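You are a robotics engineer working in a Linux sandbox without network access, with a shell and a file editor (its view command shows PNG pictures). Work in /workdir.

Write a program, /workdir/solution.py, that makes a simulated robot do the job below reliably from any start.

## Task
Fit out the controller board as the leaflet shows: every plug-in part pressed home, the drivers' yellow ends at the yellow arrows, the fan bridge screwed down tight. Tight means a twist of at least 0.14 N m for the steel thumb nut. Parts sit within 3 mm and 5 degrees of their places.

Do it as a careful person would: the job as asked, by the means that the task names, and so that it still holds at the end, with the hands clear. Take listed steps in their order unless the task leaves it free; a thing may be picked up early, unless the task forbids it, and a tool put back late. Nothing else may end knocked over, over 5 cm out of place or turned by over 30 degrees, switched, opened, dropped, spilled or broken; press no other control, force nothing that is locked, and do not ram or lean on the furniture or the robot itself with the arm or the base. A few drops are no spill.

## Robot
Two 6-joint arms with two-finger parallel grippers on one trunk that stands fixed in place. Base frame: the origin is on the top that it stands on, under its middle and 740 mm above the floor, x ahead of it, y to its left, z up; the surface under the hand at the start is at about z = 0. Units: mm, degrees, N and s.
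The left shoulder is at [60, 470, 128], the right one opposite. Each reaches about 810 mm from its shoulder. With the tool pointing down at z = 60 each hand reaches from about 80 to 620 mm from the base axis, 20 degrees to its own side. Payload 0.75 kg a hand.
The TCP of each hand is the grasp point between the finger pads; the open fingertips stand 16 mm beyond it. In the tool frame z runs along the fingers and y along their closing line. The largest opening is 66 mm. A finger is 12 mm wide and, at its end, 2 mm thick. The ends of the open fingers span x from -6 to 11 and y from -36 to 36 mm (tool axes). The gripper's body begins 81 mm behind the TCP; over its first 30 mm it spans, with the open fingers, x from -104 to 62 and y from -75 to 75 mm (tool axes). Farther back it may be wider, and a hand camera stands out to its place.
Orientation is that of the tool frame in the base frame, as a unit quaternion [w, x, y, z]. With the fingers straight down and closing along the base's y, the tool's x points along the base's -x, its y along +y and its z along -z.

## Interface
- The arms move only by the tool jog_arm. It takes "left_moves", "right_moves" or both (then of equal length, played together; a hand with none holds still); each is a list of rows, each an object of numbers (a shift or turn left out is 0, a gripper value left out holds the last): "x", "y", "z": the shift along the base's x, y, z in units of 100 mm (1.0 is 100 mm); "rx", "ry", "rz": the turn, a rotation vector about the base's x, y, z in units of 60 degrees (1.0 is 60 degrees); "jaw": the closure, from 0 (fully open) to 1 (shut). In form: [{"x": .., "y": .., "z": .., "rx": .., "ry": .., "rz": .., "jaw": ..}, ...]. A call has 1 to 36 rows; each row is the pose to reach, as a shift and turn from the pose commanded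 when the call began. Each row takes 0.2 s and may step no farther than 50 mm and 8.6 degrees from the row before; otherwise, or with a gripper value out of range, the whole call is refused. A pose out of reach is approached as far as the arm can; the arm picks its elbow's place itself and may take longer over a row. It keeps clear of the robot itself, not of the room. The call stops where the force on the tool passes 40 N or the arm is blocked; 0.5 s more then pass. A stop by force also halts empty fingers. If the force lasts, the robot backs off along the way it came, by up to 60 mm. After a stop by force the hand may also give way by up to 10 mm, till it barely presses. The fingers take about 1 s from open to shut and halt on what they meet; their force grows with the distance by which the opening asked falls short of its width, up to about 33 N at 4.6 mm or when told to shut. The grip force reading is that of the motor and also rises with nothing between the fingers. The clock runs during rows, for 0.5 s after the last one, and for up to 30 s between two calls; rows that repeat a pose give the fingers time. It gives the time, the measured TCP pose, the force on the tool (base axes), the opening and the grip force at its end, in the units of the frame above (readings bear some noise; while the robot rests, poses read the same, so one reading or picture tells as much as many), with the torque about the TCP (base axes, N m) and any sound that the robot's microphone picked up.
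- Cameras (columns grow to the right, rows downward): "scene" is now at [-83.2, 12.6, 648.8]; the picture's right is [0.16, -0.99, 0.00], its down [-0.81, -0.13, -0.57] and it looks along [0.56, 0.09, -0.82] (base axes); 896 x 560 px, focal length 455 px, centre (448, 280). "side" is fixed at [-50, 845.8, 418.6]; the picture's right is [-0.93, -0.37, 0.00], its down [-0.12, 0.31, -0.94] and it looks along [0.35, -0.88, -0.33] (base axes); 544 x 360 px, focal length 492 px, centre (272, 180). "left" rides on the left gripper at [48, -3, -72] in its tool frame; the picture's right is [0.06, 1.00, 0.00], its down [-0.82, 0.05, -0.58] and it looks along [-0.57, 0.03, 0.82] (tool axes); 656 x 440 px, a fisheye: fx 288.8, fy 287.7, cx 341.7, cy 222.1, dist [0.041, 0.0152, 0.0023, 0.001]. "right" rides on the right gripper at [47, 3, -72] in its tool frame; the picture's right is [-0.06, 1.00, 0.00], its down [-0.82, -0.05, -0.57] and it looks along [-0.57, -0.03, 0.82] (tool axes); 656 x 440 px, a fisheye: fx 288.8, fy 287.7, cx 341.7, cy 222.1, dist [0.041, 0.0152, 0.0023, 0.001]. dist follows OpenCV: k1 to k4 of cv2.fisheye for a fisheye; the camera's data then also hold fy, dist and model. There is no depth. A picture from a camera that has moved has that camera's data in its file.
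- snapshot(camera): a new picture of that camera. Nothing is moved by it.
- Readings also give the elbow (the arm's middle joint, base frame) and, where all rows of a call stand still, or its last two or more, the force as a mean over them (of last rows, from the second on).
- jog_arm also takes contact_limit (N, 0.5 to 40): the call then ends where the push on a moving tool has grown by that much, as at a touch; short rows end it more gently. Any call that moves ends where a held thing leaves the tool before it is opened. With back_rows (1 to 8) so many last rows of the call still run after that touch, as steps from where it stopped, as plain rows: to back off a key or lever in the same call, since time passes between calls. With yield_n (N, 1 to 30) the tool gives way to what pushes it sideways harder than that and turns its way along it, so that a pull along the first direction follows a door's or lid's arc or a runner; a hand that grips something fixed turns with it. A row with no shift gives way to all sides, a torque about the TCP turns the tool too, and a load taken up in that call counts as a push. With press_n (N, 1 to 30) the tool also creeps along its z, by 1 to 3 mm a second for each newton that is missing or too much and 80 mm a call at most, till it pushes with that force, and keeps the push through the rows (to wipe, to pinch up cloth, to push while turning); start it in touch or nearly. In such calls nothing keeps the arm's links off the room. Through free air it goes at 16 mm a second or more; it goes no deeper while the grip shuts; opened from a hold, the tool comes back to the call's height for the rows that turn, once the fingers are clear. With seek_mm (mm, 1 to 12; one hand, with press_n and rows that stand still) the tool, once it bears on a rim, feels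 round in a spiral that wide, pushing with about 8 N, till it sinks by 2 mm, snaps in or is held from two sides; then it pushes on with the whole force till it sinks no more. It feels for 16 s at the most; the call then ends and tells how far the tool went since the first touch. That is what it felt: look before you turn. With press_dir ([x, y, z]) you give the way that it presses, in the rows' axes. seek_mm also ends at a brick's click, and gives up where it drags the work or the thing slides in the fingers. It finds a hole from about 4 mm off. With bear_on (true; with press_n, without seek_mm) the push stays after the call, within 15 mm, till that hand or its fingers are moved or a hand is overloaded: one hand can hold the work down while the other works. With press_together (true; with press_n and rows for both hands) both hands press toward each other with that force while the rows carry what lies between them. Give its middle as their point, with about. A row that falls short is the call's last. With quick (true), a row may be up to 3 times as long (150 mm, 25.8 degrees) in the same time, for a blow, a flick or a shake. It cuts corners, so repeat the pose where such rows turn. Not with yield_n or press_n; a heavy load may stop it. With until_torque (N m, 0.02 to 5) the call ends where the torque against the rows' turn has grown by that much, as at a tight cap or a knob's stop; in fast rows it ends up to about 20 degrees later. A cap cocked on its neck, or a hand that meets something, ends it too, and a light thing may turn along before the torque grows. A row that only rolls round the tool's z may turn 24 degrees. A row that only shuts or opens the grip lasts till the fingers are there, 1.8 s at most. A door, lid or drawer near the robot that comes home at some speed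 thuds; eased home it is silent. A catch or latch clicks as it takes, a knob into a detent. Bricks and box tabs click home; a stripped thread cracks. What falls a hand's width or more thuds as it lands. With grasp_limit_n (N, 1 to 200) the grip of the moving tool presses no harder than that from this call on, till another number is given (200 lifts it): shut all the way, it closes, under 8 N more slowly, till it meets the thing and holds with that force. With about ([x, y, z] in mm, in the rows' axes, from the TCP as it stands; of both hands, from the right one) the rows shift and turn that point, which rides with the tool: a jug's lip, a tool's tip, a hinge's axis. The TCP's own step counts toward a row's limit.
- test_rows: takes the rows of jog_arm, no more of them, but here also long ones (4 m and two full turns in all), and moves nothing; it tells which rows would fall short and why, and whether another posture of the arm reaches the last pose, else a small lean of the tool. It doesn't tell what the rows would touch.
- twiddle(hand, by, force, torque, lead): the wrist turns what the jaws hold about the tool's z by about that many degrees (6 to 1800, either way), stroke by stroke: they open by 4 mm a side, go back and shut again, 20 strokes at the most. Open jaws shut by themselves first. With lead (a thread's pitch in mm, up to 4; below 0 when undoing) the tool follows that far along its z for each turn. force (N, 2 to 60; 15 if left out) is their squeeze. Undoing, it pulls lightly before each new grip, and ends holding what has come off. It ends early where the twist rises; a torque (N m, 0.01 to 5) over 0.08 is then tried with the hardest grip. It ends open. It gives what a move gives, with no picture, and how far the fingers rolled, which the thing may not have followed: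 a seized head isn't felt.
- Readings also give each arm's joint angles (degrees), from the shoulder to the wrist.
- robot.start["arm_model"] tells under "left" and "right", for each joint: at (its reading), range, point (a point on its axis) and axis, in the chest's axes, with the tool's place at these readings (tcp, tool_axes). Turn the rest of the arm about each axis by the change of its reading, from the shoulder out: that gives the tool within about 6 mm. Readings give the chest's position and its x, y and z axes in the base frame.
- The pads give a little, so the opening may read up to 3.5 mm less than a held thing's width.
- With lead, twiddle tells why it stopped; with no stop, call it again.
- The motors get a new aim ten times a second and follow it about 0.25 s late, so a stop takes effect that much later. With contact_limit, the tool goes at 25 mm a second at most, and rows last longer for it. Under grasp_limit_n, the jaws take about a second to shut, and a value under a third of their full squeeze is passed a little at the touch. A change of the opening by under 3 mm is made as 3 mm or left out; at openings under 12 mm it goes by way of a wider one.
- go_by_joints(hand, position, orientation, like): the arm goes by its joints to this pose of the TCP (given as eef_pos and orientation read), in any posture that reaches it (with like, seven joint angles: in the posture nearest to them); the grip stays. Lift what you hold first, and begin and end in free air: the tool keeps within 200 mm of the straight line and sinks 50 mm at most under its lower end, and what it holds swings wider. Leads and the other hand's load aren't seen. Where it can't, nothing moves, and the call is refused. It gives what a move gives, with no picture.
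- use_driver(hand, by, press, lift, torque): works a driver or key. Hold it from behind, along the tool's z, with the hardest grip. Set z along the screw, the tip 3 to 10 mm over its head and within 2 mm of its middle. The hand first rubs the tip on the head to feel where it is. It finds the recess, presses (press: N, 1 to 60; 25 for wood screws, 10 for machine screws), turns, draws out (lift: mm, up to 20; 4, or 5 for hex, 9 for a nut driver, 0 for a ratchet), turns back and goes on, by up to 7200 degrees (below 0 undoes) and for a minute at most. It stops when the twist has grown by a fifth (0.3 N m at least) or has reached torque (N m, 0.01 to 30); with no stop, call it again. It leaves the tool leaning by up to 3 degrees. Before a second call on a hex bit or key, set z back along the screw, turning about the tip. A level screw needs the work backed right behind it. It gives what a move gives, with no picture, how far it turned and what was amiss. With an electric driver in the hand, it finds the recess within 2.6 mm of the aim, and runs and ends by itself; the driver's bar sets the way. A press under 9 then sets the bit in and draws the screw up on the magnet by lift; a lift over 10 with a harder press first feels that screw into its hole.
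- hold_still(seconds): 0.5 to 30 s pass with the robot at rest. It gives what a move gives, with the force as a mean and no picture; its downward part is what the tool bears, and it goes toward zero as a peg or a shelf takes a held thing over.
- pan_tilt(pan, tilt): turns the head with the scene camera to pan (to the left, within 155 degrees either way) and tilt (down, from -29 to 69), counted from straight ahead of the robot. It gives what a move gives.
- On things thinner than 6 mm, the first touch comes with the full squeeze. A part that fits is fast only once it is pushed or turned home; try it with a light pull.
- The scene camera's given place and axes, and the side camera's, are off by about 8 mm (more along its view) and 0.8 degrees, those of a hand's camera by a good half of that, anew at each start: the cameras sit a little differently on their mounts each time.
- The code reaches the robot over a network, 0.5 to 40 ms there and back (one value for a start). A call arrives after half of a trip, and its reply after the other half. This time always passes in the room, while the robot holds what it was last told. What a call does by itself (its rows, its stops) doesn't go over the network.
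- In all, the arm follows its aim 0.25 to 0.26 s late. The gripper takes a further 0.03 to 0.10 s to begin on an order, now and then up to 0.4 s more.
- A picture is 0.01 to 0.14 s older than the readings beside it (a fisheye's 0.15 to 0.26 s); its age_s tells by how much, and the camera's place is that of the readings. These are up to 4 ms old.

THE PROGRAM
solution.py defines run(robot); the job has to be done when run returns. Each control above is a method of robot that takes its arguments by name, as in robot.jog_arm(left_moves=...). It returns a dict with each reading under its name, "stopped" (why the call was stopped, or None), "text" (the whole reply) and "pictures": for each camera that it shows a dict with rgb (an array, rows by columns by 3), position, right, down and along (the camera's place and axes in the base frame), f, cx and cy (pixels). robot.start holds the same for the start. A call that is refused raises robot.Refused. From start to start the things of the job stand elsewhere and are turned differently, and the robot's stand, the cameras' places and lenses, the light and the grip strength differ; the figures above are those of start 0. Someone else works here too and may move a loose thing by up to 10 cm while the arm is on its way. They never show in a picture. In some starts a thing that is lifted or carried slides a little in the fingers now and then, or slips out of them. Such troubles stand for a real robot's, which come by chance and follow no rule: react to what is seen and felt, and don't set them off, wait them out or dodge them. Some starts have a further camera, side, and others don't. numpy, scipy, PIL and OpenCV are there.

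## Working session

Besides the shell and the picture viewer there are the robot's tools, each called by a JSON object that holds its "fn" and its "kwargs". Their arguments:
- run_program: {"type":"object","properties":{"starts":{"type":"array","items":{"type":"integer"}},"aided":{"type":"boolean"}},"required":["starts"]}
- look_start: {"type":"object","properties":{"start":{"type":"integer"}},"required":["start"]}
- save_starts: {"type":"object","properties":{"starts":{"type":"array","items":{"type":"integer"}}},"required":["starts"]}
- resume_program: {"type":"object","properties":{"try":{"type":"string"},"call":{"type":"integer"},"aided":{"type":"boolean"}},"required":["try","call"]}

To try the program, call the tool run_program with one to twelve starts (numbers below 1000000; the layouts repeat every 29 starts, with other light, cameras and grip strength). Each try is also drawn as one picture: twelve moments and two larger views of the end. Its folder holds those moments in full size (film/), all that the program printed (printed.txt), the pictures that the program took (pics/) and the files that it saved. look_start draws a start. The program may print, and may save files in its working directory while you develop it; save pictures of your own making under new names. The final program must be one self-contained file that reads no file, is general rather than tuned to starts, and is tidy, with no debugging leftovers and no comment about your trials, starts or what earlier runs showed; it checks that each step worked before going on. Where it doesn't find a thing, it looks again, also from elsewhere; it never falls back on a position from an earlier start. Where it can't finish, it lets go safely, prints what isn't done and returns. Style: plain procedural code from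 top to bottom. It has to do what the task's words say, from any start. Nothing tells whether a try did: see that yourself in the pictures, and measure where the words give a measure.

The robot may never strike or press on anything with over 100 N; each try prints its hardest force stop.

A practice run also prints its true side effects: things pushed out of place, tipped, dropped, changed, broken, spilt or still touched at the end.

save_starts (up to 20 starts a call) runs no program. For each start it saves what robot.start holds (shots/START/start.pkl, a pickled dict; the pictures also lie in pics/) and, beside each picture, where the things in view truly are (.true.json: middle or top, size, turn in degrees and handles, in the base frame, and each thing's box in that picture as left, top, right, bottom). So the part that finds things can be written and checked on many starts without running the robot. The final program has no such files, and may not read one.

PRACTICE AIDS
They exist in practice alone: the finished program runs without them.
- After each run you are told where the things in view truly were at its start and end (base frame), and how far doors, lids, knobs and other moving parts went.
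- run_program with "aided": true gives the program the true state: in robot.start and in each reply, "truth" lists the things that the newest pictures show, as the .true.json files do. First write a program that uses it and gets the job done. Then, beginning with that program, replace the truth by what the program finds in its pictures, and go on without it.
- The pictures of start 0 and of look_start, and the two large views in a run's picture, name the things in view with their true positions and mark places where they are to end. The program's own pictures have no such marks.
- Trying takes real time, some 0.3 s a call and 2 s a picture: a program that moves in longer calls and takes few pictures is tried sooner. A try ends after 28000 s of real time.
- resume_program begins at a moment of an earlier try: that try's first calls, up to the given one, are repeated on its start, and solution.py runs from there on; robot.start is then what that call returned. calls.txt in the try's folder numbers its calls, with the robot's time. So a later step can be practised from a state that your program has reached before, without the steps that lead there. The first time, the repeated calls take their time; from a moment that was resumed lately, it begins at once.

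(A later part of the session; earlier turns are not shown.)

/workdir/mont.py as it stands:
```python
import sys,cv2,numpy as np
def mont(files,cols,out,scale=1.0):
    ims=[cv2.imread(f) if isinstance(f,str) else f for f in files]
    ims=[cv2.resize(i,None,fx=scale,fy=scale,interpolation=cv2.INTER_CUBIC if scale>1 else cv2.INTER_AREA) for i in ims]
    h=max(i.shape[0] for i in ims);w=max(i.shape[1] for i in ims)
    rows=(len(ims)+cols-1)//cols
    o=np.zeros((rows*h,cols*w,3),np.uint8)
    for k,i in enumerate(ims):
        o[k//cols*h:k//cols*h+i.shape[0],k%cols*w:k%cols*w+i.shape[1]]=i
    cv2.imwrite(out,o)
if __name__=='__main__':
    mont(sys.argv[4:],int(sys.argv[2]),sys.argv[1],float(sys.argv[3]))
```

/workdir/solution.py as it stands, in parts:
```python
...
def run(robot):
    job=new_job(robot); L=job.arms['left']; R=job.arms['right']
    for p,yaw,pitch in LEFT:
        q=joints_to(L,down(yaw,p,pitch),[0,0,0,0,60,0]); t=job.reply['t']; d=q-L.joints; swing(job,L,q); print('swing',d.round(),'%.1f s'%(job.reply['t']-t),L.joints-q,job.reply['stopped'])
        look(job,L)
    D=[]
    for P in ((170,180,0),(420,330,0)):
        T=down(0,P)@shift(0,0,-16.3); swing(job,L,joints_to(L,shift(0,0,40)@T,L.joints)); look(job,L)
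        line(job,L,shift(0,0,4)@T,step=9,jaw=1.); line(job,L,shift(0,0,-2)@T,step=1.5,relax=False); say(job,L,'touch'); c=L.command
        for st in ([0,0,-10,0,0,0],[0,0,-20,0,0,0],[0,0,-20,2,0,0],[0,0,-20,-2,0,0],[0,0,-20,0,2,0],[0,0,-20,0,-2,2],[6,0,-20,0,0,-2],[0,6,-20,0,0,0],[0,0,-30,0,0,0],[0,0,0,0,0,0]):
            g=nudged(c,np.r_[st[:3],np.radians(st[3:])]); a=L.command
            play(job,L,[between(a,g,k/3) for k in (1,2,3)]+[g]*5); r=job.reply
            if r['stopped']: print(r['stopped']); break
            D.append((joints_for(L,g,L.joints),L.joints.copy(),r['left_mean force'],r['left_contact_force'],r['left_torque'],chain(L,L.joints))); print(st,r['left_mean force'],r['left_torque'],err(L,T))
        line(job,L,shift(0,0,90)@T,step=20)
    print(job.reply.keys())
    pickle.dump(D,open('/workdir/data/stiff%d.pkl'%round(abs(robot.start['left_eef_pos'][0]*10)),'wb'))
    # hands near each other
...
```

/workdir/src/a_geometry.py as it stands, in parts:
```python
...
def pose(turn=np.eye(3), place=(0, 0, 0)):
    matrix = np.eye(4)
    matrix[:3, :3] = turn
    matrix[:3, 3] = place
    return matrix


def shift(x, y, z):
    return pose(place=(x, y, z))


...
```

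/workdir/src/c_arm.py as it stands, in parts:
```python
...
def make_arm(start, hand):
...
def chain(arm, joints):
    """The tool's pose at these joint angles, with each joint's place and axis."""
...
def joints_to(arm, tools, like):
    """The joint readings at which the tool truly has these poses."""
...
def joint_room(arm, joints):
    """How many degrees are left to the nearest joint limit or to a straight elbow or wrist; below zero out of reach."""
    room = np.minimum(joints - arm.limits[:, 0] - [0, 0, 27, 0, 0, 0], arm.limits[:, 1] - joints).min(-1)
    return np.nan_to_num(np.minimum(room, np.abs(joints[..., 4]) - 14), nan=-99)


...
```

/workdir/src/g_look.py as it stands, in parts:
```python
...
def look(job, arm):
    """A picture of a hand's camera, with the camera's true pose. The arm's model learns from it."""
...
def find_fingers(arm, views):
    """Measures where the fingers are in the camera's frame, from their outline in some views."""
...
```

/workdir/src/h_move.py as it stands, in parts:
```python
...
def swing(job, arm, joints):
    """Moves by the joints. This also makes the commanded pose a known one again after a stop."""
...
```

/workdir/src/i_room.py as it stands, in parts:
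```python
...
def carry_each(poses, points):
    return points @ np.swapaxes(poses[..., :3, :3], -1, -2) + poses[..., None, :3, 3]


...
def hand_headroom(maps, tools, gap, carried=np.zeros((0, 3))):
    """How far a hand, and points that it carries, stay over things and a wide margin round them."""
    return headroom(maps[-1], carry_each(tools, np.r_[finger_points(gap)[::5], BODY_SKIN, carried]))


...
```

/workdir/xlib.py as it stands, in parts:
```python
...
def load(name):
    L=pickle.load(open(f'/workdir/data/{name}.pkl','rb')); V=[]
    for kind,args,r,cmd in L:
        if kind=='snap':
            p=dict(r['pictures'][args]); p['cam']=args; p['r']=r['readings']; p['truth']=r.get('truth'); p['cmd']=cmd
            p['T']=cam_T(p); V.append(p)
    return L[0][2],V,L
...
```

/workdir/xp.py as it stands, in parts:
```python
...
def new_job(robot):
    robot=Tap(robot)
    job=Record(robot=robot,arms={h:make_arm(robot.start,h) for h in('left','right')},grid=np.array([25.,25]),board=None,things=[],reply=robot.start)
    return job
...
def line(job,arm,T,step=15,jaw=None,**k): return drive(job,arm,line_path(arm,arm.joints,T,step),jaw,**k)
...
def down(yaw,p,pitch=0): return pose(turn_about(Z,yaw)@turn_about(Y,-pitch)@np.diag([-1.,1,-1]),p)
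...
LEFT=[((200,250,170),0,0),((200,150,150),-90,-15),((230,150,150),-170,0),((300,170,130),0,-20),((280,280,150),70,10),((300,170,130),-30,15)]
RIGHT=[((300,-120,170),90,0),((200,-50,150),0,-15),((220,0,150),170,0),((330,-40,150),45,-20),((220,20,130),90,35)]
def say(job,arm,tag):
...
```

{"fn": "run_program", "kwargs": {"starts": [1,3], "aided": true}}

```text
start 1: the program crashed; ended at 38 s after 31 calls; force stops 2, the hardest at 53 N; side effects: none; picture: runs/013_start1/film.png
truly, at the start (base frame, mm): fan bridge middle [422.0, 173.0, 23.0], turned 85.0 degrees; stepper driver middle [316.0, 340.0, 14.0], turned -158.0 degrees; stepper driver middle [97.0, 223.0, 12.0], turned 127.0 degrees; stepper driver middle [395.0, 363.0, 12.0], turned -7.0 degrees; stepper driver middle [344.0, 292.0, 12.0], turned -91.0 degrees; red fuse middle [423.0, 31.0, 3.0], turned -165.0 degrees; blue fuse middle [164.0, 169.0, 3.0], turned 81.0 degrees; grey relay middle [408.0, -65.0, 8.0], turned -76.0 degrees; memory stick middle [268.0, -34.0, 28.0], turned -90.0 degrees; green terminal plug middle [312.0, 56.0, 6.0], turned -74.0 degrees; orange terminal plug middle [244.0, 20.0, 12.0], turned -7.0 degrees; black terminal plug middle [368.0, 23.0, 11.0], turned -94.0 degrees; steel thumb nut middle [476.0, 336.0, 7.0], turned -36.0 degrees; steel thumb nut middle [277.0, 300.0, 13.0], turned 25.0 degrees; red scrap tray middle [295.0, 472.0, 12.0], turned -90.0 degrees; driver holder middle [290.0, 348.0, 6.0], turned -90.0 degrees
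truly, at the end (base frame, mm): fan bridge middle [422.0, 173.0, 23.0], turned 85.0 degrees; stepper driver middle [316.0, 340.0, 14.0], turned -158.0 degrees; stepper driver middle [97.0, 223.0, 12.0], turned 127.0 degrees; stepper driver middle [395.0, 363.0, 12.0], turned -7.0 degrees; stepper driver middle [344.0, 292.0, 12.0], turned -91.0 degrees; red fuse middle [423.0, 31.0, 3.0], turned -165.0 degrees; blue fuse middle [165.0, 168.0, 3.0], turned 84.0 degrees; grey relay middle [408.0, -65.0, 8.0], turned -76.0 degrees; memory stick middle [268.0, -34.0, 28.0], turned -90.0 degrees; green terminal plug middle [312.0, 56.0, 6.0], turned -74.0 degrees; orange terminal plug middle [244.0, 20.0, 12.0], turned -7.0 degrees; black terminal plug middle [368.0, 23.0, 11.0], turned -94.0 degrees; steel thumb nut middle [476.0, 336.0, 7.0], turned -36.0 degrees; steel thumb nut middle [277.0, 300.0, 13.0], turned 25.0 degrees; plug holder middle [290.0, -8.0, 8.0], turned -90.0 degrees; yellow towel middle [247.0, -194.0, 19.0], its own corners [[304.0, -247.0, 1.0], [344.0, -173.0, 1.0], [125.0, -161.0, 1.0], [178.0, -324.0, 1.0]], 27% lying open
81   2.43] F [-5.0, 1.5, 23.9] gap 0.0 g 19.6 cmd-read [ 2.76  2.62 -5.43] stop None
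stopped in row 3 (left hand): the force on the tool passed its limit at 53 N (the readings are from after the stop); the commanded pose is now the measured one
touch t 26.1 tip [414.78 331.42   0.45] F [-9.4, 4.7, 19.6] gap 0.0 g 0.1 cmd-read [ 4.49 -3.82 -3.2 ] stop None
stopped in row 4 (left hand): the force on the tool passed its limit at 48 N (the readings are from after the stop); the commanded pose is now the measured one
dict_keys(['stopped', 'text', 't', 'left_eef_pos', 'left_orientation', 'left_contact_force', 'left_torque', 'left_finger_gap', 'left_gripper_force', 'left_joint angles', 'left_elbow', 'right_eef_pos', 'right_orientation', 'right_contact_force', 'right_torque', 'right_finger_gap', 'right_gripper_force', 'right_joint angles', 'right_elbow', "left joints allow a turn about the tool's z of", 'chest position', 'chest axes', 'head pan, tilt', 'stops so far', 'truth', 'pictures'])
  r = _umath_linalg.det(a, signature=signature)
Traceback (most recent call last):
  File "solution.py", line 22, in run
    for p,yaw,pitch in RIGHT: swing(job,R,joints_to(R,down(yaw,p,pitch),[0,0,0,0,60,0])); look(job,R)
                              ~~~~~^^^^^^^^^^^^^^^^^^^^^^^^^^^^^^^^^^^^^^^^^^^^^^^^^^^^^
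  File "/workdir/src/h_move.py", line 54, in swing
    x, y, z, w = Rotation.from_matrix(command[:3, :3]).as_quat()
                 ~~~~~~~~~~~~~~~~~~~~^^^^^^^^^^^^^^^^^
  File "scipy/spatial/transform/_rotation.pyx", line 1159, in scipy.spatial.transform._rotation.Rotation.from_matrix
numpy.linalg.LinAlgError: SVD did not converge

start 3: the program crashed; ended at 40 s after 32 calls; force stops 2, the hardest at 48 N; side effects: none; picture: runs/013_start3/film.png
truly, at the start (base frame, mm): fan bridge middle [443.0, 157.0, 23.0], turned -82.0 degrees; stepper driver middle [290.0, 374.0, 18.0], turned -90.0 degrees; stepper driver middle [299.0, 289.0, 10.0], turned -99.0 degrees; stepper driver middle [340.0, 374.0, 18.0], turned -90.0 degrees; stepper driver middle [486.0, 304.0, 12.0], turned -42.0 degrees; red fuse middle [366.0, 197.0, 3.0], turned 78.0 degrees; blue fuse middle [243.0, -64.0, 5.0], turned 21.0 degrees; grey relay middle [167.0, 233.0, 8.0], turned -173.0 degrees; memory stick middle [169.0, -55.0, 28.0], turned -74.0 degrees; green terminal plug middle [97.0, -21.0, 12.0], turned 92.0 degrees; orange terminal plug middle [217.0, -17.0, 12.0], turned -175.0 degrees; black terminal plug middle [246.0, 36.0, 11.0], turned -77.0 degrees; steel thumb nut middle [369.0, 240.0, 7.0], turned 40.0 degrees; steel thumb nut middle [89.0, 272.0, 7.0], turned 99.0 degrees; driver holder middle [290.0, 348.0, 6.0], turned -90.0 degrees; red scrap tray middle [295.0, 472.0, 12.0], turned -90.0 degrees
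truly, at the end (base frame, mm): fan bridge middle [443.0, 157.0, 23.0], turned -82.0 degrees; stepper driver middle [290.0, 374.0, 18.0], turned -90.0 degrees; stepper driver middle [299.0, 289.0, 10.0], turned -99.0 degrees; stepper driver middle [340.0, 374.0, 18.0], turned -90.0 degrees; stepper driver middle [486.0, 304.0, 12.0], turned -42.0 degrees; red fuse middle [366.0, 197.0, 3.0], turned 78.0 degrees; blue fuse middle [243.0, -64.0, 5.0], turned 21.0 degrees; grey relay middle [167.0, 233.0, 8.0], turned -173.0 degrees; memory stick middle [169.0, -55.0, 28.0], turned -74.0 degrees; green terminal plug middle [97.0, -21.0, 12.0], turned 92.0 degrees; orange terminal plug middle [217.0, -17.0, 12.0], turned -175.0 degrees; black terminal plug middle [246.0, 36.0, 11.0], turned -77.0 degrees; steel thumb nut middle [369.0, 240.0, 7.0], turned 40.0 degrees; steel thumb nut middle [89.0, 272.0, 7.0], turned 99.0 degrees; plug holder middle [183.0, -24.0, 8.0], turned -74.0 degrees; yellow towel middle [247.0, -194.0, 19.0], its own corners [[304.0, -247.0, 1.0], [344.0, -173.0, 1.0], [125.0, -161.0, 1.0], [178.0, -324.0, 1.0]], 27% lying open
 5 (left hand): the force on the tool passed its limit at 47 N (the readings are from after the stop); the commanded pose is now the measured one
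touch t 25.8 tip [415.61 331.01  -3.79] F [-5.6, 0.8, 4.9] gap 0.0 g 0.2 cmd-read [ 1.6  -1.04  2.24] stop None
[0, 0, -10, 0, 0, 0] [-8.81, 3.84, 28.31] [0.15, 0.64, -0.04] [-1.15  0.96 -4.01  0.17  0.09 -0.08]
stopped in row 3 (left hand): the force on the tool passed its limit at 48 N (the readings are from after the stop); the commanded pose is now the measured one
dict_keys(['stopped', 'text', 't', 'left_eef_pos', 'left_orientation', 'left_contact_force', 'left_torque', 'left_finger_gap', 'left_gripper_force', 'left_joint angles', 'left_elbow', 'right_eef_pos', 'right_orientation', 'right_contact_force', 'right_torque', 'right_finger_gap', 'right_gripper_force', 'right_joint angles', 'right_elbow', "left joints allow a turn about the tool's z of", 'chest position', 'chest axes', 'head pan, tilt', 'stops so far', 'truth', 'pictures'])
  r = _umath_linalg.det(a, signature=signature)
Traceback (most recent call last):
  File "solution.py", line 22, in run
    for p,yaw,pitch in RIGHT: swing(job,R,joints_to(R,down(yaw,p,pitch),[0,0,0,0,60,0])); look(job,R)
                              ~~~~~^^^^^^^^^^^^^^^^^^^^^^^^^^^^^^^^^^^^^^^^^^^^^^^^^^^^^
  File "/workdir/src/h_move.py", line 54, in swing
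    x, y, z, w = Rotation.from_matrix(command[:3, :3]).as_quat()
                 ~~~~~~~~~~~~~~~~~~~~^^^^^^^^^^^^^^^^^
  File "scipy/spatial/transform/_rotation.pyx", line 1159, in scipy.spatial.transform._rotation.Rotation.from_matrix
numpy.linalg.LinAlgError: SVD did not converge
```

```bash
cd /workdir; head -14 runs/013_start1/printed.txt | cut -c1-200;  head -14 runs/013_start3/printed.txt | cut -c1-200; python - <<'E'
from dev import *
s=pickle.load(open('shots/0/start.pkl','rb')); print(s['arm_model']['left']['range'],s['arm_model']['left']['at']); print(s['text'][-900:])
E
```

```text
swing [ 49.  -8.  25.   0. -17.  49.] 1.7 s [ 0.01  0.15 -0.38 -0.06  0.33  0.37] None
swing [ 13.  27. -24.  -7.  14. -77.] 1.9 s [ 0.2   0.37  0.19 -0.41 -0.38  0.08] None
swing [ -9.  -6.   6.   5. -15. -89.] 2.1 s [-0.1   0.47 -0.01  0.38 -0.09  0.01] None
swing [-17.  12. -11.  14.  14. 151.] 2.7 s [-0.11  0.46  0.14  0.18 -0.42  0.08] None
swing [  4. -24.  24. -23. -11.  78.] 1.9 s [ 0.04  0.28 -0.16 -0.2  -0.06 -0.11] None
swing [  6.   5.  -1.   1. -22. -91.] 2.0 s [-0.11  0.55 -0.11  0.72  0.03 -0.31] None
touch t 17.6 tip [166.25 178.81   2.43] F [-5.0, 1.5, 23.9] gap 0.0 g 19.6 cmd-read [ 2.76  2.62 -5.43] stop None
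stopped in row 3 (left hand): the force on the tool passed its limit at 53 N (the readings are from after the stop); the commanded pose is now the measured one
touch t 26.1 tip [414.78 331.42   0.45] F [-9.4, 4.7, 19.6] gap 0.0 g 0.1 cmd-read [ 4.49 -3.82 -3.2 ] stop None
stopped in row 4 (left hand): the force on the tool passed its limit at 48 N (the readings are from after the stop); the commanded pose is now the measured one
dict_keys(['stopped', 'text', 't', 'left_eef_pos', 'left_orientation', 'left_contact_force', 'left_torque', 'left_finger_gap', 'left_gripper_force', 'left_joint angles', 'left_elbow', 'right_eef_pos',
numpy/linalg/_linalg.py:2431: RuntimeWarning: invalid value encountered in det
  r = _umath_linalg.det(a, signature=signature)
Traceback (most recent call last):
swing [ 27.  -7.  24.   0. -18.  27.] 1.3 s [ 0.01 -0.05 -0.09 -0.14 -0.08  0.15] None
swing [ 12.  27. -25.  -4.  13. -79.] 1.9 s [ 0.09  0.52 -0.08 -0.32 -0.19  0.25] None
swing [ -7.  -7.   7.   5. -14. -88.] 2.0 s [ 0.03  0.64 -0.18  0.12  0.    0.32] None
swing [-20.  14. -13.  15.  13. 148.] 2.7 s [-0.01  0.76 -0.26  0.14 -0.04  0.24] None
swing [  3. -26.  26. -23. -11.  76.] 1.8 s [-0.01  0.36 -0.18 -0.1  -0.08 -0.08] None
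swing [  8.   7.  -4.   1. -21. -90.] 2.0 s [ 0.19  0.57 -0.25  0.3   0.01  0.24] None
touch t 16.7 tip [166.44 180.03  -1.77] F [-0.5, -1.1, 3.1] gap 0.0 g 25.6 cmd-read [ 0.78 -0.43 -0.63] stop None
stopped in row 5 (left hand): the force on the tool passed its limit at 47 N (the readings are from after the stop); the commanded pose is now the measured one
touch t 25.8 tip [415.61 331.01  -3.79] F [-5.6, 0.8, 4.9] gap 0.0 g 0.2 cmd-read [ 1.6  -1.04  2.24] stop None
[0, 0, -10, 0, 0, 0] [-8.81, 3.84, 28.31] [0.15, 0.64, -0.04] [-1.15  0.96 -4.01  0.17  0.09 -0.08]
stopped in row 3 (left hand): the force on the tool passed its limit at 48 N (the readings are from after the stop); the commanded pose is now the measured one
dict_keys(['stopped', 'text', 't', 'left_eef_pos', 'left_orientation', 'left_contact_force', 'left_torque', 'left_finger_gap', 'left_gripper_force', 'left_joint angles', 'left_elbow', 'right_eef_pos',
numpy/linalg/_linalg.py:2431: RuntimeWarning: invalid value encountered in det
  r = _umath_linalg.det(a, signature=signature)
[[-175.0, 175.0], [-104.0, 70.0], [0.0, 0.0], [2.0, 178.0], [-175.0, 175.0], [-105.0, 126.0], [-175.0, 175.0]] [25.03, -17.13, 0.01, 88.15, -0.14, 109.29, 24.82]
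t: 0.0
left_eef_pos: [287.8, 364.3, 330.2]
left_orientation: [-0.002, 0.001, 1.0, 0.002]
left_contact_force: [-0.3, 0.3, 0.0]
left_torque: [-0.03, 0.0, -0.02]
left_finger_gap: 66.0
left_gripper_force: 0.1
left_joint angles: [25.0, -17.1, 0.0, 88.1, -0.1, 109.3, 24.8]
left_elbow: [31.1, 483.2, 431.9]
right_eef_pos: [395.6, -470.2, 204.6]
right_orientation: [-0.005, 0.001, 1.0, -0.001]
right_contact_force: [0.3, 0.0, 0.3]
right_torque: [0.01, 0.02, 0.03]
right_finger_gap: 66.0
right_gripper_force: 0.0
right_joint angles: [0.0, -3.9, 0.0, 99.1, -0.1, 85.5, 0.1]
right_elbow: [99.0, -470.1, 431.2]
chest position: [-0.0, -0.0, 128.0]
chest axes: [[1.0, 0.0, 0.0], [0.0, 1.0, 0.0], [0.0, 0.0, 1.0]]
head pan, tilt: [9.3, 55.2]
```

```bash
cd /workdir; python - <<'E'
from xp import *
s=pickle.load(open('shots/0/start.pkl','rb')); R=make_arm(s,'right')
for p,yaw,pitch in RIGHT+[((220,20,130),90,-20),((220,20,130),-90,20),((250,-60,130),170,0),((220,-20,130),-20,10)]: q=joints_to(R,down(yaw,p,pitch),[0,0,0,0,60,0]); print(p,yaw,pitch,q,joint_room(R,q))
E
python - <<'E'
p='/workdir/solution.py'; s=open(p).read()
s=s.replace("""        look(job,L)
    D=[]""","""        V.append(look(job,L))
    find_fingers(L,V[-3:]); D=[]""").replace("    for p,yaw,pitch in LEFT:","    V=[]\n    for p,yaw,pitch in LEFT:")
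s=s.replace("((170,180,0),(420,330,0))","((140,130,0),(440,300,0))")
s=s.replace("line(job,L,shift(0,0,-2)@T,step=1.5,relax=False)","line(job,L,shift(0,0,-1.5)@T,step=1.5)")
s=s.replace("([0,0,-10,0,0,0],[0,0,-20,0,0,0],[0,0,-20,2,0,0],[0,0,-20,-2,0,0],[0,0,-20,0,2,0],[0,0,-20,0,-2,2],[6,0,-20,0,0,-2],[0,6,-20,0,0,0],[0,0,-30,0,0,0],[0,0,0,0,0,0])","([0,0,-3,0,0,0],[0,0,-6,0,0,0],[0,0,-6,1,0,0],[0,0,-6,-1,0,0],[0,0,-6,0,1,0],[0,0,-6,0,-1,2],[3,0,-6,0,0,-2],[0,3,-6,0,0,0],[0,0,-9,0,0,0],[0,0,0,0,0,0])")
s=s.replace("    for p,yaw,pitch in RIGHT: swing(job,R,joints_to(R,down(yaw,p,pitch),[0,0,0,0,60,0])); look(job,R)","""    V=[]
    for p,yaw,pitch in RIGHT: swing(job,R,joints_to(R,down(yaw,p,pitch),[0,0,0,0,60,0])); V.append(look(job,R))
    find_fingers(R,V[-3:])""")
open(p,'w').write(s)
E
```

```text
(300, -120, 170) 90 0 [-55.56 -65.55  72.58   0.    82.96  34.44] 42.96205880335262
(200, -50, 150) 0 -15 [-65.47 -57.42  65.63 -13.63  88.19 -64.27] 37.736511972666264
(220, 0, 150) 170 0 [-71.2  -49.98  52.37   0.    87.61  98.8 ] 34.56121704971986
(330, -40, 150) 45 -20 [nan nan nan nan nan nan] -99.0
(220, 20, 130) 90 35 [-66.92 -64.94  86.75 -21.72  37.41  36.8 ] 23.41157842948359
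(220, 20, 130) 90 -20 [nan nan nan nan nan nan] -99.0
(220, 20, 130) -90 20 [nan nan nan nan nan nan] -99.0
(250, -60, 130) 170 0 [-65.14 -58.91  70.49   0.    78.42 104.86] 47.5088403003037
(220, -20, 130) -20 10 [-74.58 -53.32  62.26  10.07  81.99 -96.07] 43.939378980264024
```

```bash
cd /workdir; sed -i 's/((330,-40,150),45,-20)/((330,-40,150),45,20)/' xp.py
```

```text
(no output)
```

{"fn": "run_program", "kwargs": {"starts": [17,2]}}

```text
start 17: the program ran to its end; ended at 125 s after 83 calls; force stops 0; side effects: none; picture: runs/014_start17/film.png
truly, at the start (base frame, mm): fan bridge middle [442.0, 135.0, 23.0], turned -87.0 degrees; stepper driver middle [271.0, 356.0, 14.0], turned 7.0 degrees; stepper driver middle [210.0, 290.0, 11.0], turned -113.0 degrees; stepper driver middle [340.0, 374.0, 18.0], turned -90.0 degrees; stepper driver middle [340.0, 322.0, 18.0], turned -90.0 degrees; red fuse middle [456.0, -30.0, 3.0], turned 93.0 degrees; blue fuse middle [375.0, -58.0, 3.0], turned -146.0 degrees; grey relay middle [371.0, 183.0, 11.0], turned 138.0 degrees; memory stick middle [204.0, -37.0, 28.0], turned -99.0 degrees; green terminal plug middle [256.0, 8.0, 18.0], turned -99.0 degrees; orange terminal plug middle [180.0, -10.0, 12.0], turned 99.0 degrees; black terminal plug middle [402.0, -8.0, 5.0], turned -72.0 degrees; steel thumb nut middle [100.0, 254.0, 7.0], turned 111.0 degrees; steel thumb nut middle [413.0, 262.0, 7.0], turned -81.0 degrees; black thumb nut middle [280.0, 630.0, 94.0], turned -90.0 degrees; extruder cover middle [280.0, 620.0, 84.0], turned -90.0 degrees
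truly, at the end (base frame, mm): fan bridge middle [442.0, 135.0, 23.0], turned -87.0 degrees; stepper driver middle [271.0, 356.0, 14.0], turned 7.0 degrees; stepper driver middle [210.0, 290.0, 11.0], turned -113.0 degrees; stepper driver middle [340.0, 374.0, 18.0], turned -90.0 degrees; stepper driver middle [340.0, 322.0, 18.0], turned -90.0 degrees; red fuse middle [456.0, -30.0, 3.0], turned 93.0 degrees; blue fuse middle [375.0, -58.0, 3.0], turned -146.0 degrees; grey relay middle [371.0, 183.0, 11.0], turned 138.0 degrees; memory stick middle [204.0, -37.0, 28.0], turned -99.0 degrees; green terminal plug middle [256.0, 8.0, 18.0], turned -99.0 degrees; orange terminal plug middle [180.0, -10.0, 12.0], turned 99.0 degrees; black terminal plug middle [402.0, -8.0, 5.0], turned -72.0 degrees; steel thumb nut middle [100.0, 254.0, 7.0], turned 111.0 degrees; steel thumb nut middle [413.0, 262.0, 7.0], turned -81.0 degrees; plug holder middle [230.0, -15.0, 8.0], turned -99.0 degrees; yellow towel middle [247.0, -194.0, 19.0], its own corners [[304.0, -247.0, 1.0], [344.0, -173.0, 1.0], [125.0, -161.0, 1.0], [178.0, -324.0, 1.0]], 27% lying open
.48] [0.31, 0.03, 0.01] [-0.66 -1.97  1.7  -1.16  0.44 -1.96]
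[0, 3, -6, 0, 0, 0] [-1.71, -0.4, 15.09] [0.27, 0.11, -0.08] [-0.86 -2.2   1.76 -1.33  0.01 -0.44]
[0, 0, -9, 0, 0, 0] [-4.03, 11.29, 22.76] [0.27, 0.17, -0.12] [-0.66 -2.21  1.66 -1.33  0.02 -0.44]
[0, 0, 0, 0, 0, 0] [-0.97, 3.33, 0.14] [-0.16, -0.02, -0.03] [-1.34 -1.22  1.81 -0.88  0.25 -0.34]
touch t 47.2 tip [435.71 301.94   0.75] F [-6.6, 5.0, 9.2] gap 0.0 g 25.5 cmd-read [ 4.68 -3.35  5.44] stop None
[0, 0, -3, 0, 0, 0] [-6.2, 3.19, 9.66] [0.13, 0.33, -0.05] [-0.2   1.35  0.77  0.14  0.12 -0.07]
[0, 0, -6, 0, 0, 0] [-8.74, 4.51, 16.65] [0.23, 0.49, -0.03] [-0.2   1.35  0.57  0.14  0.12 -0.07]
[0, 0, -6, 1, 0, 0] [-10.36, 4.88, 13.72] [0.01, 0.24, -0.02] [-0.22  1.3   0.7   0.66 -0.12  0.06]
[0, 0, -6, -1, 0, 0] [-7.14, 4.51, 19.49] [0.27, 0.57, -0.05] [-0.26  1.19  0.52 -0.72  0.03 -0.08]
[0, 0, -6, 0, 1, 0] [-9.05, 5.58, 9.54] [0.0, 0.01, 0.0] [-0.22  1.27  0.59 -0.37  0.48 -0.1 ]
[0, 0, -6, 0, -1, 2] [-8.14, 3.34, 19.4] [0.19, 0.65, -0.02] [ 0.06  1.28  0.62  0.39 -0.93  1.82]
[3, 0, -6, 0, 0, -2] [-13.94, 5.99, 13.53] [0.05, 0.16, -0.05] [ 0.66  0.51  0.82 -0.29 -0.57 -2.01]
[0, 3, -6, 0, 0, 0] [-3.88, 0.37, 15.35] [0.16, 0.44, -0.08] [ 0.84  0.59  0.83 -0.35 -0.56 -0.51]
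[0, 0, -9, 0, 0, 0] [-8.9, 4.14, 19.08] [0.11, 0.47, -0.04] [ 0.84  0.58  0.63 -0.33 -0.56 -0.17]
[0, 0, 0, 0, 0, 0] [-4.34, 2.22, 0.02] [-0.05, -0.12, -0.03] [ 0.8   0.44  1.17 -0.33 -0.44  0.05]
dict_keys(['stopped', 'text', 't', 'left_eef_pos', 'left_orientation', 'left_contact_force', 'left_torque', 'left_finger_gap', 'left_gripper_force', 'left_joint angles', 'left_elbow', 'right_eef_pos', 'right_orientation', 'right_contact_force', 'right_torque', 'right_finger_gap', 'right_gripper_force', 'right_joint angles', 'right_elbow', "left joints allow a turn about the tool's z of", 'chest position', 'chest axes', 'head pan, tilt', 'pictures'])
[-75.66 -70.68 103.86  46.49  22.58 120.11] [ 51.32 -63.97  84.66  45.51  60.37  -7.13] [3.86] [40.5]
50 [-1.38  2.04 -2.8   0.62  0.16 -0.33] [-0.74  0.24  0.05  0.16  0.12 -0.22] None []
25 [-0.21 -0.2  -0.68  0.16 -0.12 -0.19] [-0.53  0.04  0.16  0.16  0.12 -0.22] None []
12 [ 0.16  0.15 -0.54  0.23 -0.12  0.14] [-0.53 -0.06  0.26  0.16  0.12 -0.22] None []
6 [ 0.18 -0.61 -0.19  0.05 -0.19 -0.16] [-0.42 -0.05  0.37  0.16  0.11 -0.22] None []
0 [-0.24  0.61  0.2   0.01  0.04  0.04] [-0.52 -0.05  0.47  0.16  0.11 -0.22] None []
False (np.int64(24), 26)
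False (np.int64(70), 279)

start 2: the program ran to its end; ended at 122 s after 82 calls; force stops 0; side effects: none; picture: runs/014_start2/film.png
truly, at the start (base frame, mm): fan bridge middle [421.0, 161.0, 23.0], turned -90.0 degrees; stepper driver middle [240.0, 371.0, 18.0], turned -91.0 degrees; stepper driver middle [239.0, 319.0, 18.0], turned -91.0 degrees; stepper driver middle [290.0, 370.0, 18.0], turned -91.0 degrees; stepper driver middle [333.0, 351.0, 10.0], turned -1.0 degrees; red fuse middle [120.0, 204.0, 3.0], turned 81.0 degrees; blue fuse middle [362.0, 110.0, 3.0], turned 84.0 degrees; grey relay middle [445.0, 7.0, 8.0], turned 161.0 degrees; memory stick middle [208.0, -58.0, 28.0], turned -77.0 degrees; green terminal plug middle [337.0, 19.0, 6.0], turned -109.0 degrees; orange terminal plug middle [183.0, -29.0, 12.0], turned 147.0 degrees; black terminal plug middle [333.0, 59.0, 5.0], turned 140.0 degrees; steel thumb nut middle [361.0, 253.0, 7.0], turned 51.0 degrees; steel thumb nut middle [403.0, 301.0, 7.0], turned 65.0 degrees; driver holder middle [240.0, 345.0, 6.0], turned -91.0 degrees; black thumb nut middle [280.0, 630.0, 94.0], turned -90.0 degrees
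truly, at the end (base frame, mm): fan bridge middle [421.0, 161.0, 23.0], turned -90.0 degrees; stepper driver middle [240.0, 371.0, 18.0], turned -91.0 degrees; stepper driver middle [239.0, 319.0, 18.0], turned -91.0 degrees; stepper driver middle [290.0, 370.0, 18.0], turned -91.0 degrees; stepper driver middle [333.0, 351.0, 10.0], turned -1.0 degrees; red fuse middle [120.0, 204.0, 3.0], turned 81.0 degrees; blue fuse middle [362.0, 110.0, 3.0], turned 84.0 degrees; grey relay middle [445.0, 7.0, 8.0], turned 161.0 degrees; memory stick middle [208.0, -58.0, 28.0], turned -77.0 degrees; green terminal plug middle [337.0, 19.0, 6.0], turned -109.0 degrees; orange terminal plug middle [183.0, -29.0, 12.0], turned 147.0 degrees; black terminal plug middle [333.0, 59.0, 5.0], turned 140.0 degrees; steel thumb nut middle [361.0, 253.0, 7.0], turned 51.0 degrees; steel thumb nut middle [403.0, 301.0, 7.0], turned 65.0 degrees; plug holder middle [224.0, -28.0, 8.0], turned -77.0 degrees; yellow towel middle [247.0, -194.0, 19.0], its own corners [[304.0, -247.0, 1.0], [344.0, -173.0, 1.0], [125.0, -161.0, 1.0], [178.0, -324.0, 1.0]], 27% lying open
[-3.54, 5.59, 5.54] [-0.02, 0.11, -0.01] [-0.11 -2.   -0.75 -1.12  0.12 -2.02]
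[0, 3, -6, 0, 0, 0] [-0.37, -2.07, 12.26] [0.19, 0.19, -0.04] [-0.11 -1.9  -0.76 -1.09 -0.02 -0.19]
[0, 0, -9, 0, 0, 0] [-2.34, 9.45, 17.98] [0.2, 0.22, -0.05] [-0.11 -1.9  -0.76 -1.09 -0.02 -0.19]
[0, 0, 0, 0, 0, 0] [-0.58, 3.58, -0.48] [-0.1, -0.02, 0.02] [-0.42 -0.23 -0.3  -0.52 -0.03 -0.08]
touch t 45.9 tip [436.12 299.03  -1.04] F [-0.4, 0.5, 0.0] gap 0.0 g 25.5 cmd-read [ 3.8  -1.05  8.47] stop None
[0, 0, -3, 0, 0, 0] [0.38, -0.22, 0.59] [0.07, 0.14, -0.02] [-0.46 -0.6  -1.14 -0.35 -0.05  0.03]
[0, 0, -6, 0, 0, 0] [-0.5, 0.12, 3.05] [0.08, 0.11, -0.01] [ 1.03 -0.99 -1.61 -0.35 -0.39  0.15]
[0, 0, -6, 1, 0, 0] [-2.68, 1.0, 5.1] [-0.07, 0.0, 0.02] [ 1.   -1.05 -1.56  0.25 -0.75  0.17]
[0, 0, -6, -1, 0, 0] [0.14, 0.31, 11.8] [0.14, 0.35, -0.06] [ 1.03 -1.07 -1.69 -0.83 -0.27  0.02]
[0, 0, -6, 0, 1, 0] [-4.25, 2.0, 1.31] [-0.09, -0.16, 0.01] [ 0.23 -0.61 -1.66 -0.48  0.64  0.  ]
[0, 0, -6, 0, -1, 2] [-2.71, 1.18, 14.06] [0.12, 0.44, -0.05] [ 0.24 -0.44 -1.46 -0.09 -0.85  1.66]
[3, 0, -6, 0, 0, -2] [-7.93, 2.77, 3.43] [-0.01, -0.04, 0.02] [ 0.99 -1.06 -1.29 -0.62 -0.29 -2.26]
[0, 3, -6, 0, 0, 0] [0.55, -1.9, 6.63] [0.08, 0.21, 0.03] [ 1.26 -0.82 -1.3  -0.48 -0.39 -0.2 ]
[0, 0, -9, 0, 0, 0] [-2.54, 0.97, 11.68] [0.08, 0.35, -0.03] [ 1.29 -0.82 -1.42 -0.47 -0.51 -0.08]
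[0, 0, 0, 0, 0, 0] [-2.68, 1.45, -1.0] [-0.11, -0.12, 0.0] [-0.88  0.47 -1.02 -0.12  0.06  0.03]
dict_keys(['stopped', 'text', 't', 'left_eef_pos', 'left_orientation', 'left_contact_force', 'left_torque', 'left_finger_gap', 'left_gripper_force', 'left_joint angles', 'left_elbow', 'right_eef_pos', 'right_orientation', 'right_contact_force', 'right_torque', 'right_finger_gap', 'right_gripper_force', 'right_joint angles', 'right_elbow', "left joints allow a turn about the tool's z of", 'chest position', 'chest axes', 'head pan, tilt', 'pictures'])
[-78.09 -71.26 104.14  49.52  20.03 115.37] [ 49.48 -62.96  82.77  46.68  64.08  -5.07] [3.86] [40.5]
50 [-0.27 -0.02 -0.61  0.05 -0.32 -0.22] [-0.36  1.19  0.73  0.2  -0.14  0.3 ] None []
25 [ 0.72 -0.16  0.07 -0.17 -0.24 -0.02] [ 0.07  0.65  0.43  0.14 -0.17  0.16] None []
12 [ 0.23  0.24 -0.16 -0.13  0.26  0.18] [ 0.07  0.65  0.43  0.14 -0.17  0.16] None []
6 [ 0.47 -0.27 -0.25 -0.07  0.05  0.02] [ 0.16  0.52  0.4   0.02 -0.17  0.08] None []
0 [1.52 0.52 1.2  0.09 0.06 0.14] [-0.   -1.41 -2.14 -0.31  0.3  -0.33] None []
False (np.int64(17), 18)
False (np.int64(49), 256)
```

View /workdir/v/e2.png

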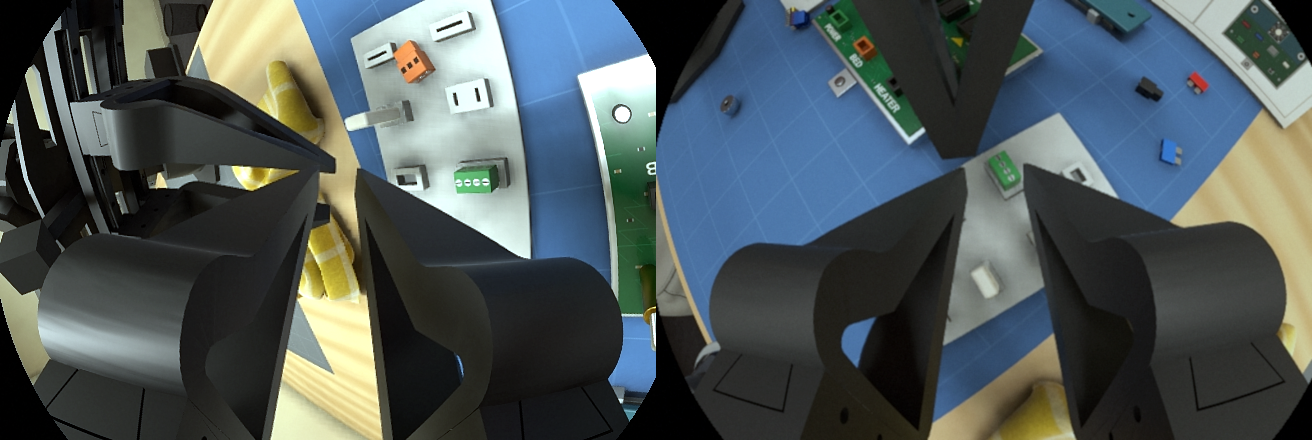

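```bash
cd /workdir; cat > t13.py <<'E'
from dev import *
for f in sorted(glob.glob('data/stiff*.pkl'),key=os.path.getmtime)[-2:]:
    D=pickle.load(open(f,'rb')); print(f,len(D))
    for G in (D[:10],D[10:]):
        d=np.array([np.radians(u-q) for u,q,*_ in G]); tau=[]
        for u,q,F,F1,M,(T,P,A) in G: tau.append(-(np.cross(A,(T[:3,3]-P)/1000)@np.array(F)+A@np.array(M)))
        tau=np.array(tau)
        print(' | '.join('k%.0f b%.2f r%.2f (%.1f)'%(c[0],np.degrees(-c[1]/c[0]),np.std(tau[:,j]-np.polyval(c,d[:,j])),np.ptp(tau[:,j])) for j in range(6) for c in [np.polyfit(d[:,j],tau[:,j],1)]))
E
python t13.py; grep -h "^touch" runs/014_start*/printed.txt | cut -c1-150
```

```text
data/stiff2678.pkl 20
k77 b0.06 r0.17 (0.9) | k68 b-2.41 r1.89 (5.8) | k234 b-0.30 r0.47 (4.9) | k24 b0.15 r0.09 (0.4) | k17 b3.17 r0.61 (2.3) | k1 b-1.28 r0.02 (0.1)
k56 b0.09 r0.15 (0.7) | k61 b-2.15 r1.91 (5.6) | k245 b-0.33 r0.64 (4.8) | k13 b0.11 r0.07 (0.3) | k3 b11.71 r0.47 (1.7) | k-1 b0.78 r0.03 (0.1)
data/stiff3661.pkl 20
k145 b0.04 r0.30 (1.5) | k211 b-0.80 r1.51 (6.9) | k209 b-0.38 r0.68 (4.6) | k30 b0.11 r0.13 (0.7) | k23 b2.27 r0.66 (2.2) | k4 b-0.37 r0.04 (0.1)
k84 b-0.01 r0.22 (1.2) | k148 b-1.46 r1.91 (7.0) | k197 b-0.26 r0.77 (4.5) | k15 b-0.20 r0.10 (0.4) | k23 b3.80 r0.56 (2.1) | k-1 b2.32 r0.02 (0.1)
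touch t 18.0 tip [135.73 128.37   1.65] F [-2.4, 0.9, 3.7] gap 0.0 g 25.1 cmd-read [ 1.87 -2.24  3.35] stop None
touch t 47.2 tip [435.71 301.94   0.75] F [-6.6, 5.0, 9.2] gap 0.0 g 25.5 cmd-read [ 4.68 -3.35  5.44] stop None
touch t 17.1 tip [136.25 130.04  -0.98] F [-0.6, 2.7, 1.1] gap 0.0 g 25.6 cmd-read [ 1.06 -4.15  6.68] stop None
touch t 45.9 tip [436.12 299.03  -1.04] F [-0.4, 0.5, 0.0] gap 0.0 g 25.5 cmd-read [ 3.8  -1.05  8.47] stop None
```

```bash
cd /workdir; cat > solution.py <<'E'
import sys; sys.path.insert(0,'/workdir')
from xp import *
def run(robot):
    job=new_job(robot); rng=np.random.default_rng(5); OUT={'start':{k:v for k,v in robot.start.items()}}
    flat=[np.full(MAP_SIZE,70,np.float32)]
    for hand,spots in (('left',LEFT),('right',RIGHT)):
        A=job.arms[hand]; S=[]; home=A.joints.copy()
        def snap():
            p=job.robot.snapshot(camera=hand)['pictures'][hand]; S.append((p,job.reply[hand+'_joint angles'],A.joints-prev))
        for p,yaw,pitch in spots: prev=A.joints; swing(job,A,joints_to(A,down(yaw,p,pitch),[0,0,0,0,60,0])); snap()
        n=0
        while n<26:
            Rm=Rotation.random(random_state=rng).as_matrix()
            if not 0.1<-Rm[2,2]<0.9: continue
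            T=pose(Rm,[rng.uniform(190,340),rng.uniform(-40,200 if hand=='left' else 80),rng.uniform(100,170)]); C=T@A.mount
            if C[2,2]>-0.55: continue
            hit=C[:3,3]-C[:3,2]*C[2,3]/C[2,2]
            if not(150<hit[0]<430 and 0<hit[1]<330): continue
            q=joints_to(A,T,[0,0,0,0,60,0])
            if joint_room(A,q)<6: continue
            path=np.array([chain(A,A.joints+(q-A.joints)*s)[0] for s in np.linspace(0,1,25)])
            if hand_headroom(flat,path,66).min()<5 or carry_each(path,BODY_SKIN)[...,0].max()>480 or np.hypot(*carry_each(path,BODY_SKIN)[...,:2].T).min()<90: continue
            prev=A.joints
            try: swing(job,A,q)
            except robot.Refused as e: print('refused',e); continue
            if np.abs(A.joints-q).max()>2: print('off',A.joints-q,job.reply['stopped'])
            snap(); n+=1
        q=A.joints-[0,25,0,0,0,0]; swing(job,A,q); swing(job,A,home); OUT[hand]=S
    pickle.dump(OUT,open('/workdir/data/tilt_%s.pkl'%os.getcwd().split('start')[-1],'wb'))
E
```

```text
(no output)
```

{"fn": "run_program", "kwargs": {"starts": [2,17,7]}}

```text
start 2: the simulator could not run this start; take another

start 17: the simulator could not run this start; take another

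start 7: the simulator could not run this start; take another
```

```bash
cd /workdir; ls runs | tail -5; ls data; free -m; head -5 solution.py
```

```text
014_start17
014_start2
015_start17
015_start2
015_start7
boardfit.pkl
close1.pkl
close12.pkl
close5.pkl
fric.pkl
grip.pkl
loc.pkl
log1.pkl
partposes.pkl
settle.pkl
stiff2678.pkl
stiff3174.pkl
stiff3627.pkl
stiff3661.pkl
views1.pkl
               total        used        free      shared  buff/cache   available
Mem:            3984         261        3821          13          52        3723
Swap:              0           0           0
import sys; sys.path.insert(0,'/workdir')
from xp import *
def run(robot):
    job=new_job(robot); rng=np.random.default_rng(5); OUT={'start':{k:v for k,v in robot.start.items()}}
    flat=[np.full(MAP_SIZE,70,np.float32)]
```

{"fn": "run_program", "kwargs": {"starts": [2,17,7]}}

```text
start 2: the simulator could not run this start; take another

start 17: the simulator could not run this start; take another

start 7: the simulator could not run this start; take another
```

```bash
cd /workdir; ls runs | tail -6; for d in runs/015_start2 runs/016_start2; do ls -la $d 2>/dev/null; tail -3 $d/calls.txt $d/printed.txt 2>/dev/null; done; df -h /workdir | tail -1; du -sh runs data shots
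```

```text
015_start17
015_start2
015_start7
016_start17
016_start2
016_start7
total 20
drwxr-xr-x  4 agent agent 4096 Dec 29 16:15 .
drwxr-xr-x 24 agent agent 4096 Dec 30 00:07 ..
drwxr-xr-x  2 agent agent 4096 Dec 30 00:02 .link
drwxr-xr-x  2 agent agent 4096 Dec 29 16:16 pics
-rw-r--r--  1 agent agent    0 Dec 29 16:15 printed.txt
-rw-r--r--  1 agent agent 1763 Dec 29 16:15 solution.py
total 20
drwxr-xr-x  4 agent agent 4096 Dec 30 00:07 .
drwxr-xr-x 24 agent agent 4096 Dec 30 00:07 ..
drwxr-xr-x  2 agent agent 4096 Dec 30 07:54 .link
drwxr-xr-x  2 agent agent 4096 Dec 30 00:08 pics
-rw-r--r--  1 agent agent    0 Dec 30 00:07 printed.txt
-rw-r--r--  1 agent agent 1763 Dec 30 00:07 solution.py
/dev/vda        252G  2.3G   79G   3% /
294M	runs
343M	data
221M	shots
```

```bash
cd /workdir; for d in runs/015_start* runs/016_start*; do echo $d $(ls $d/pics | grep -c png) $(ls $d/pics | tail -1); done; ps aux --sort=-%cpu | head -4 | cut -c1-150
cat > t14.py <<'E'
from xp import *
import json
s=pickle.load(open('shots/2/start.pkl','rb')); flat=[np.full(MAP_SIZE,70,np.float32)]
for hand,spots in (('left',LEFT),('right',RIGHT)):
    A=make_arm(s,hand); p,yaw,pitch=spots[-1]; q=joints_to(A,down(yaw,p,pitch),[0,0,0,0,60,0]); T=chain(A,q)[0][None]
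    print(hand,'headroom',hand_headroom(flat,T,66),'max x',carry_each(T,BODY_SKIN)[...,0].max(),'pole',np.hypot(*carry_each(T,BODY_SKIN)[...,:2].T).min())
E
timeout 60 python t14.py
```

```text
runs/015_start17 27 054_left.png
runs/015_start2 28 055_left.png
runs/015_start7 27 053_left.png
runs/016_start17 27 054_left.png
runs/016_start2 16 028_left.png
runs/016_start7 28 055_left.png
USER       PID %CPU %MEM    VSZ   RSS TTY      STAT START   TIME COMMAND
root         1  0.2  0.3  65040 13056 ?        S<Ll Dec29   2:18 /process_api --firecracker-init --addr 0.0.0.0:2024 --max-ws-buffer-size 32768 --bloc
root         9  0.0  0.0      0     0 ?        I    Dec29   0:04 [kworker/0:0-virtio_vsock]
left headroom [42.13] max x 406.8420422773289 pole 229.03236524856936
right headroom [41.94] max x 296.0 pole 144.00081385383692
```

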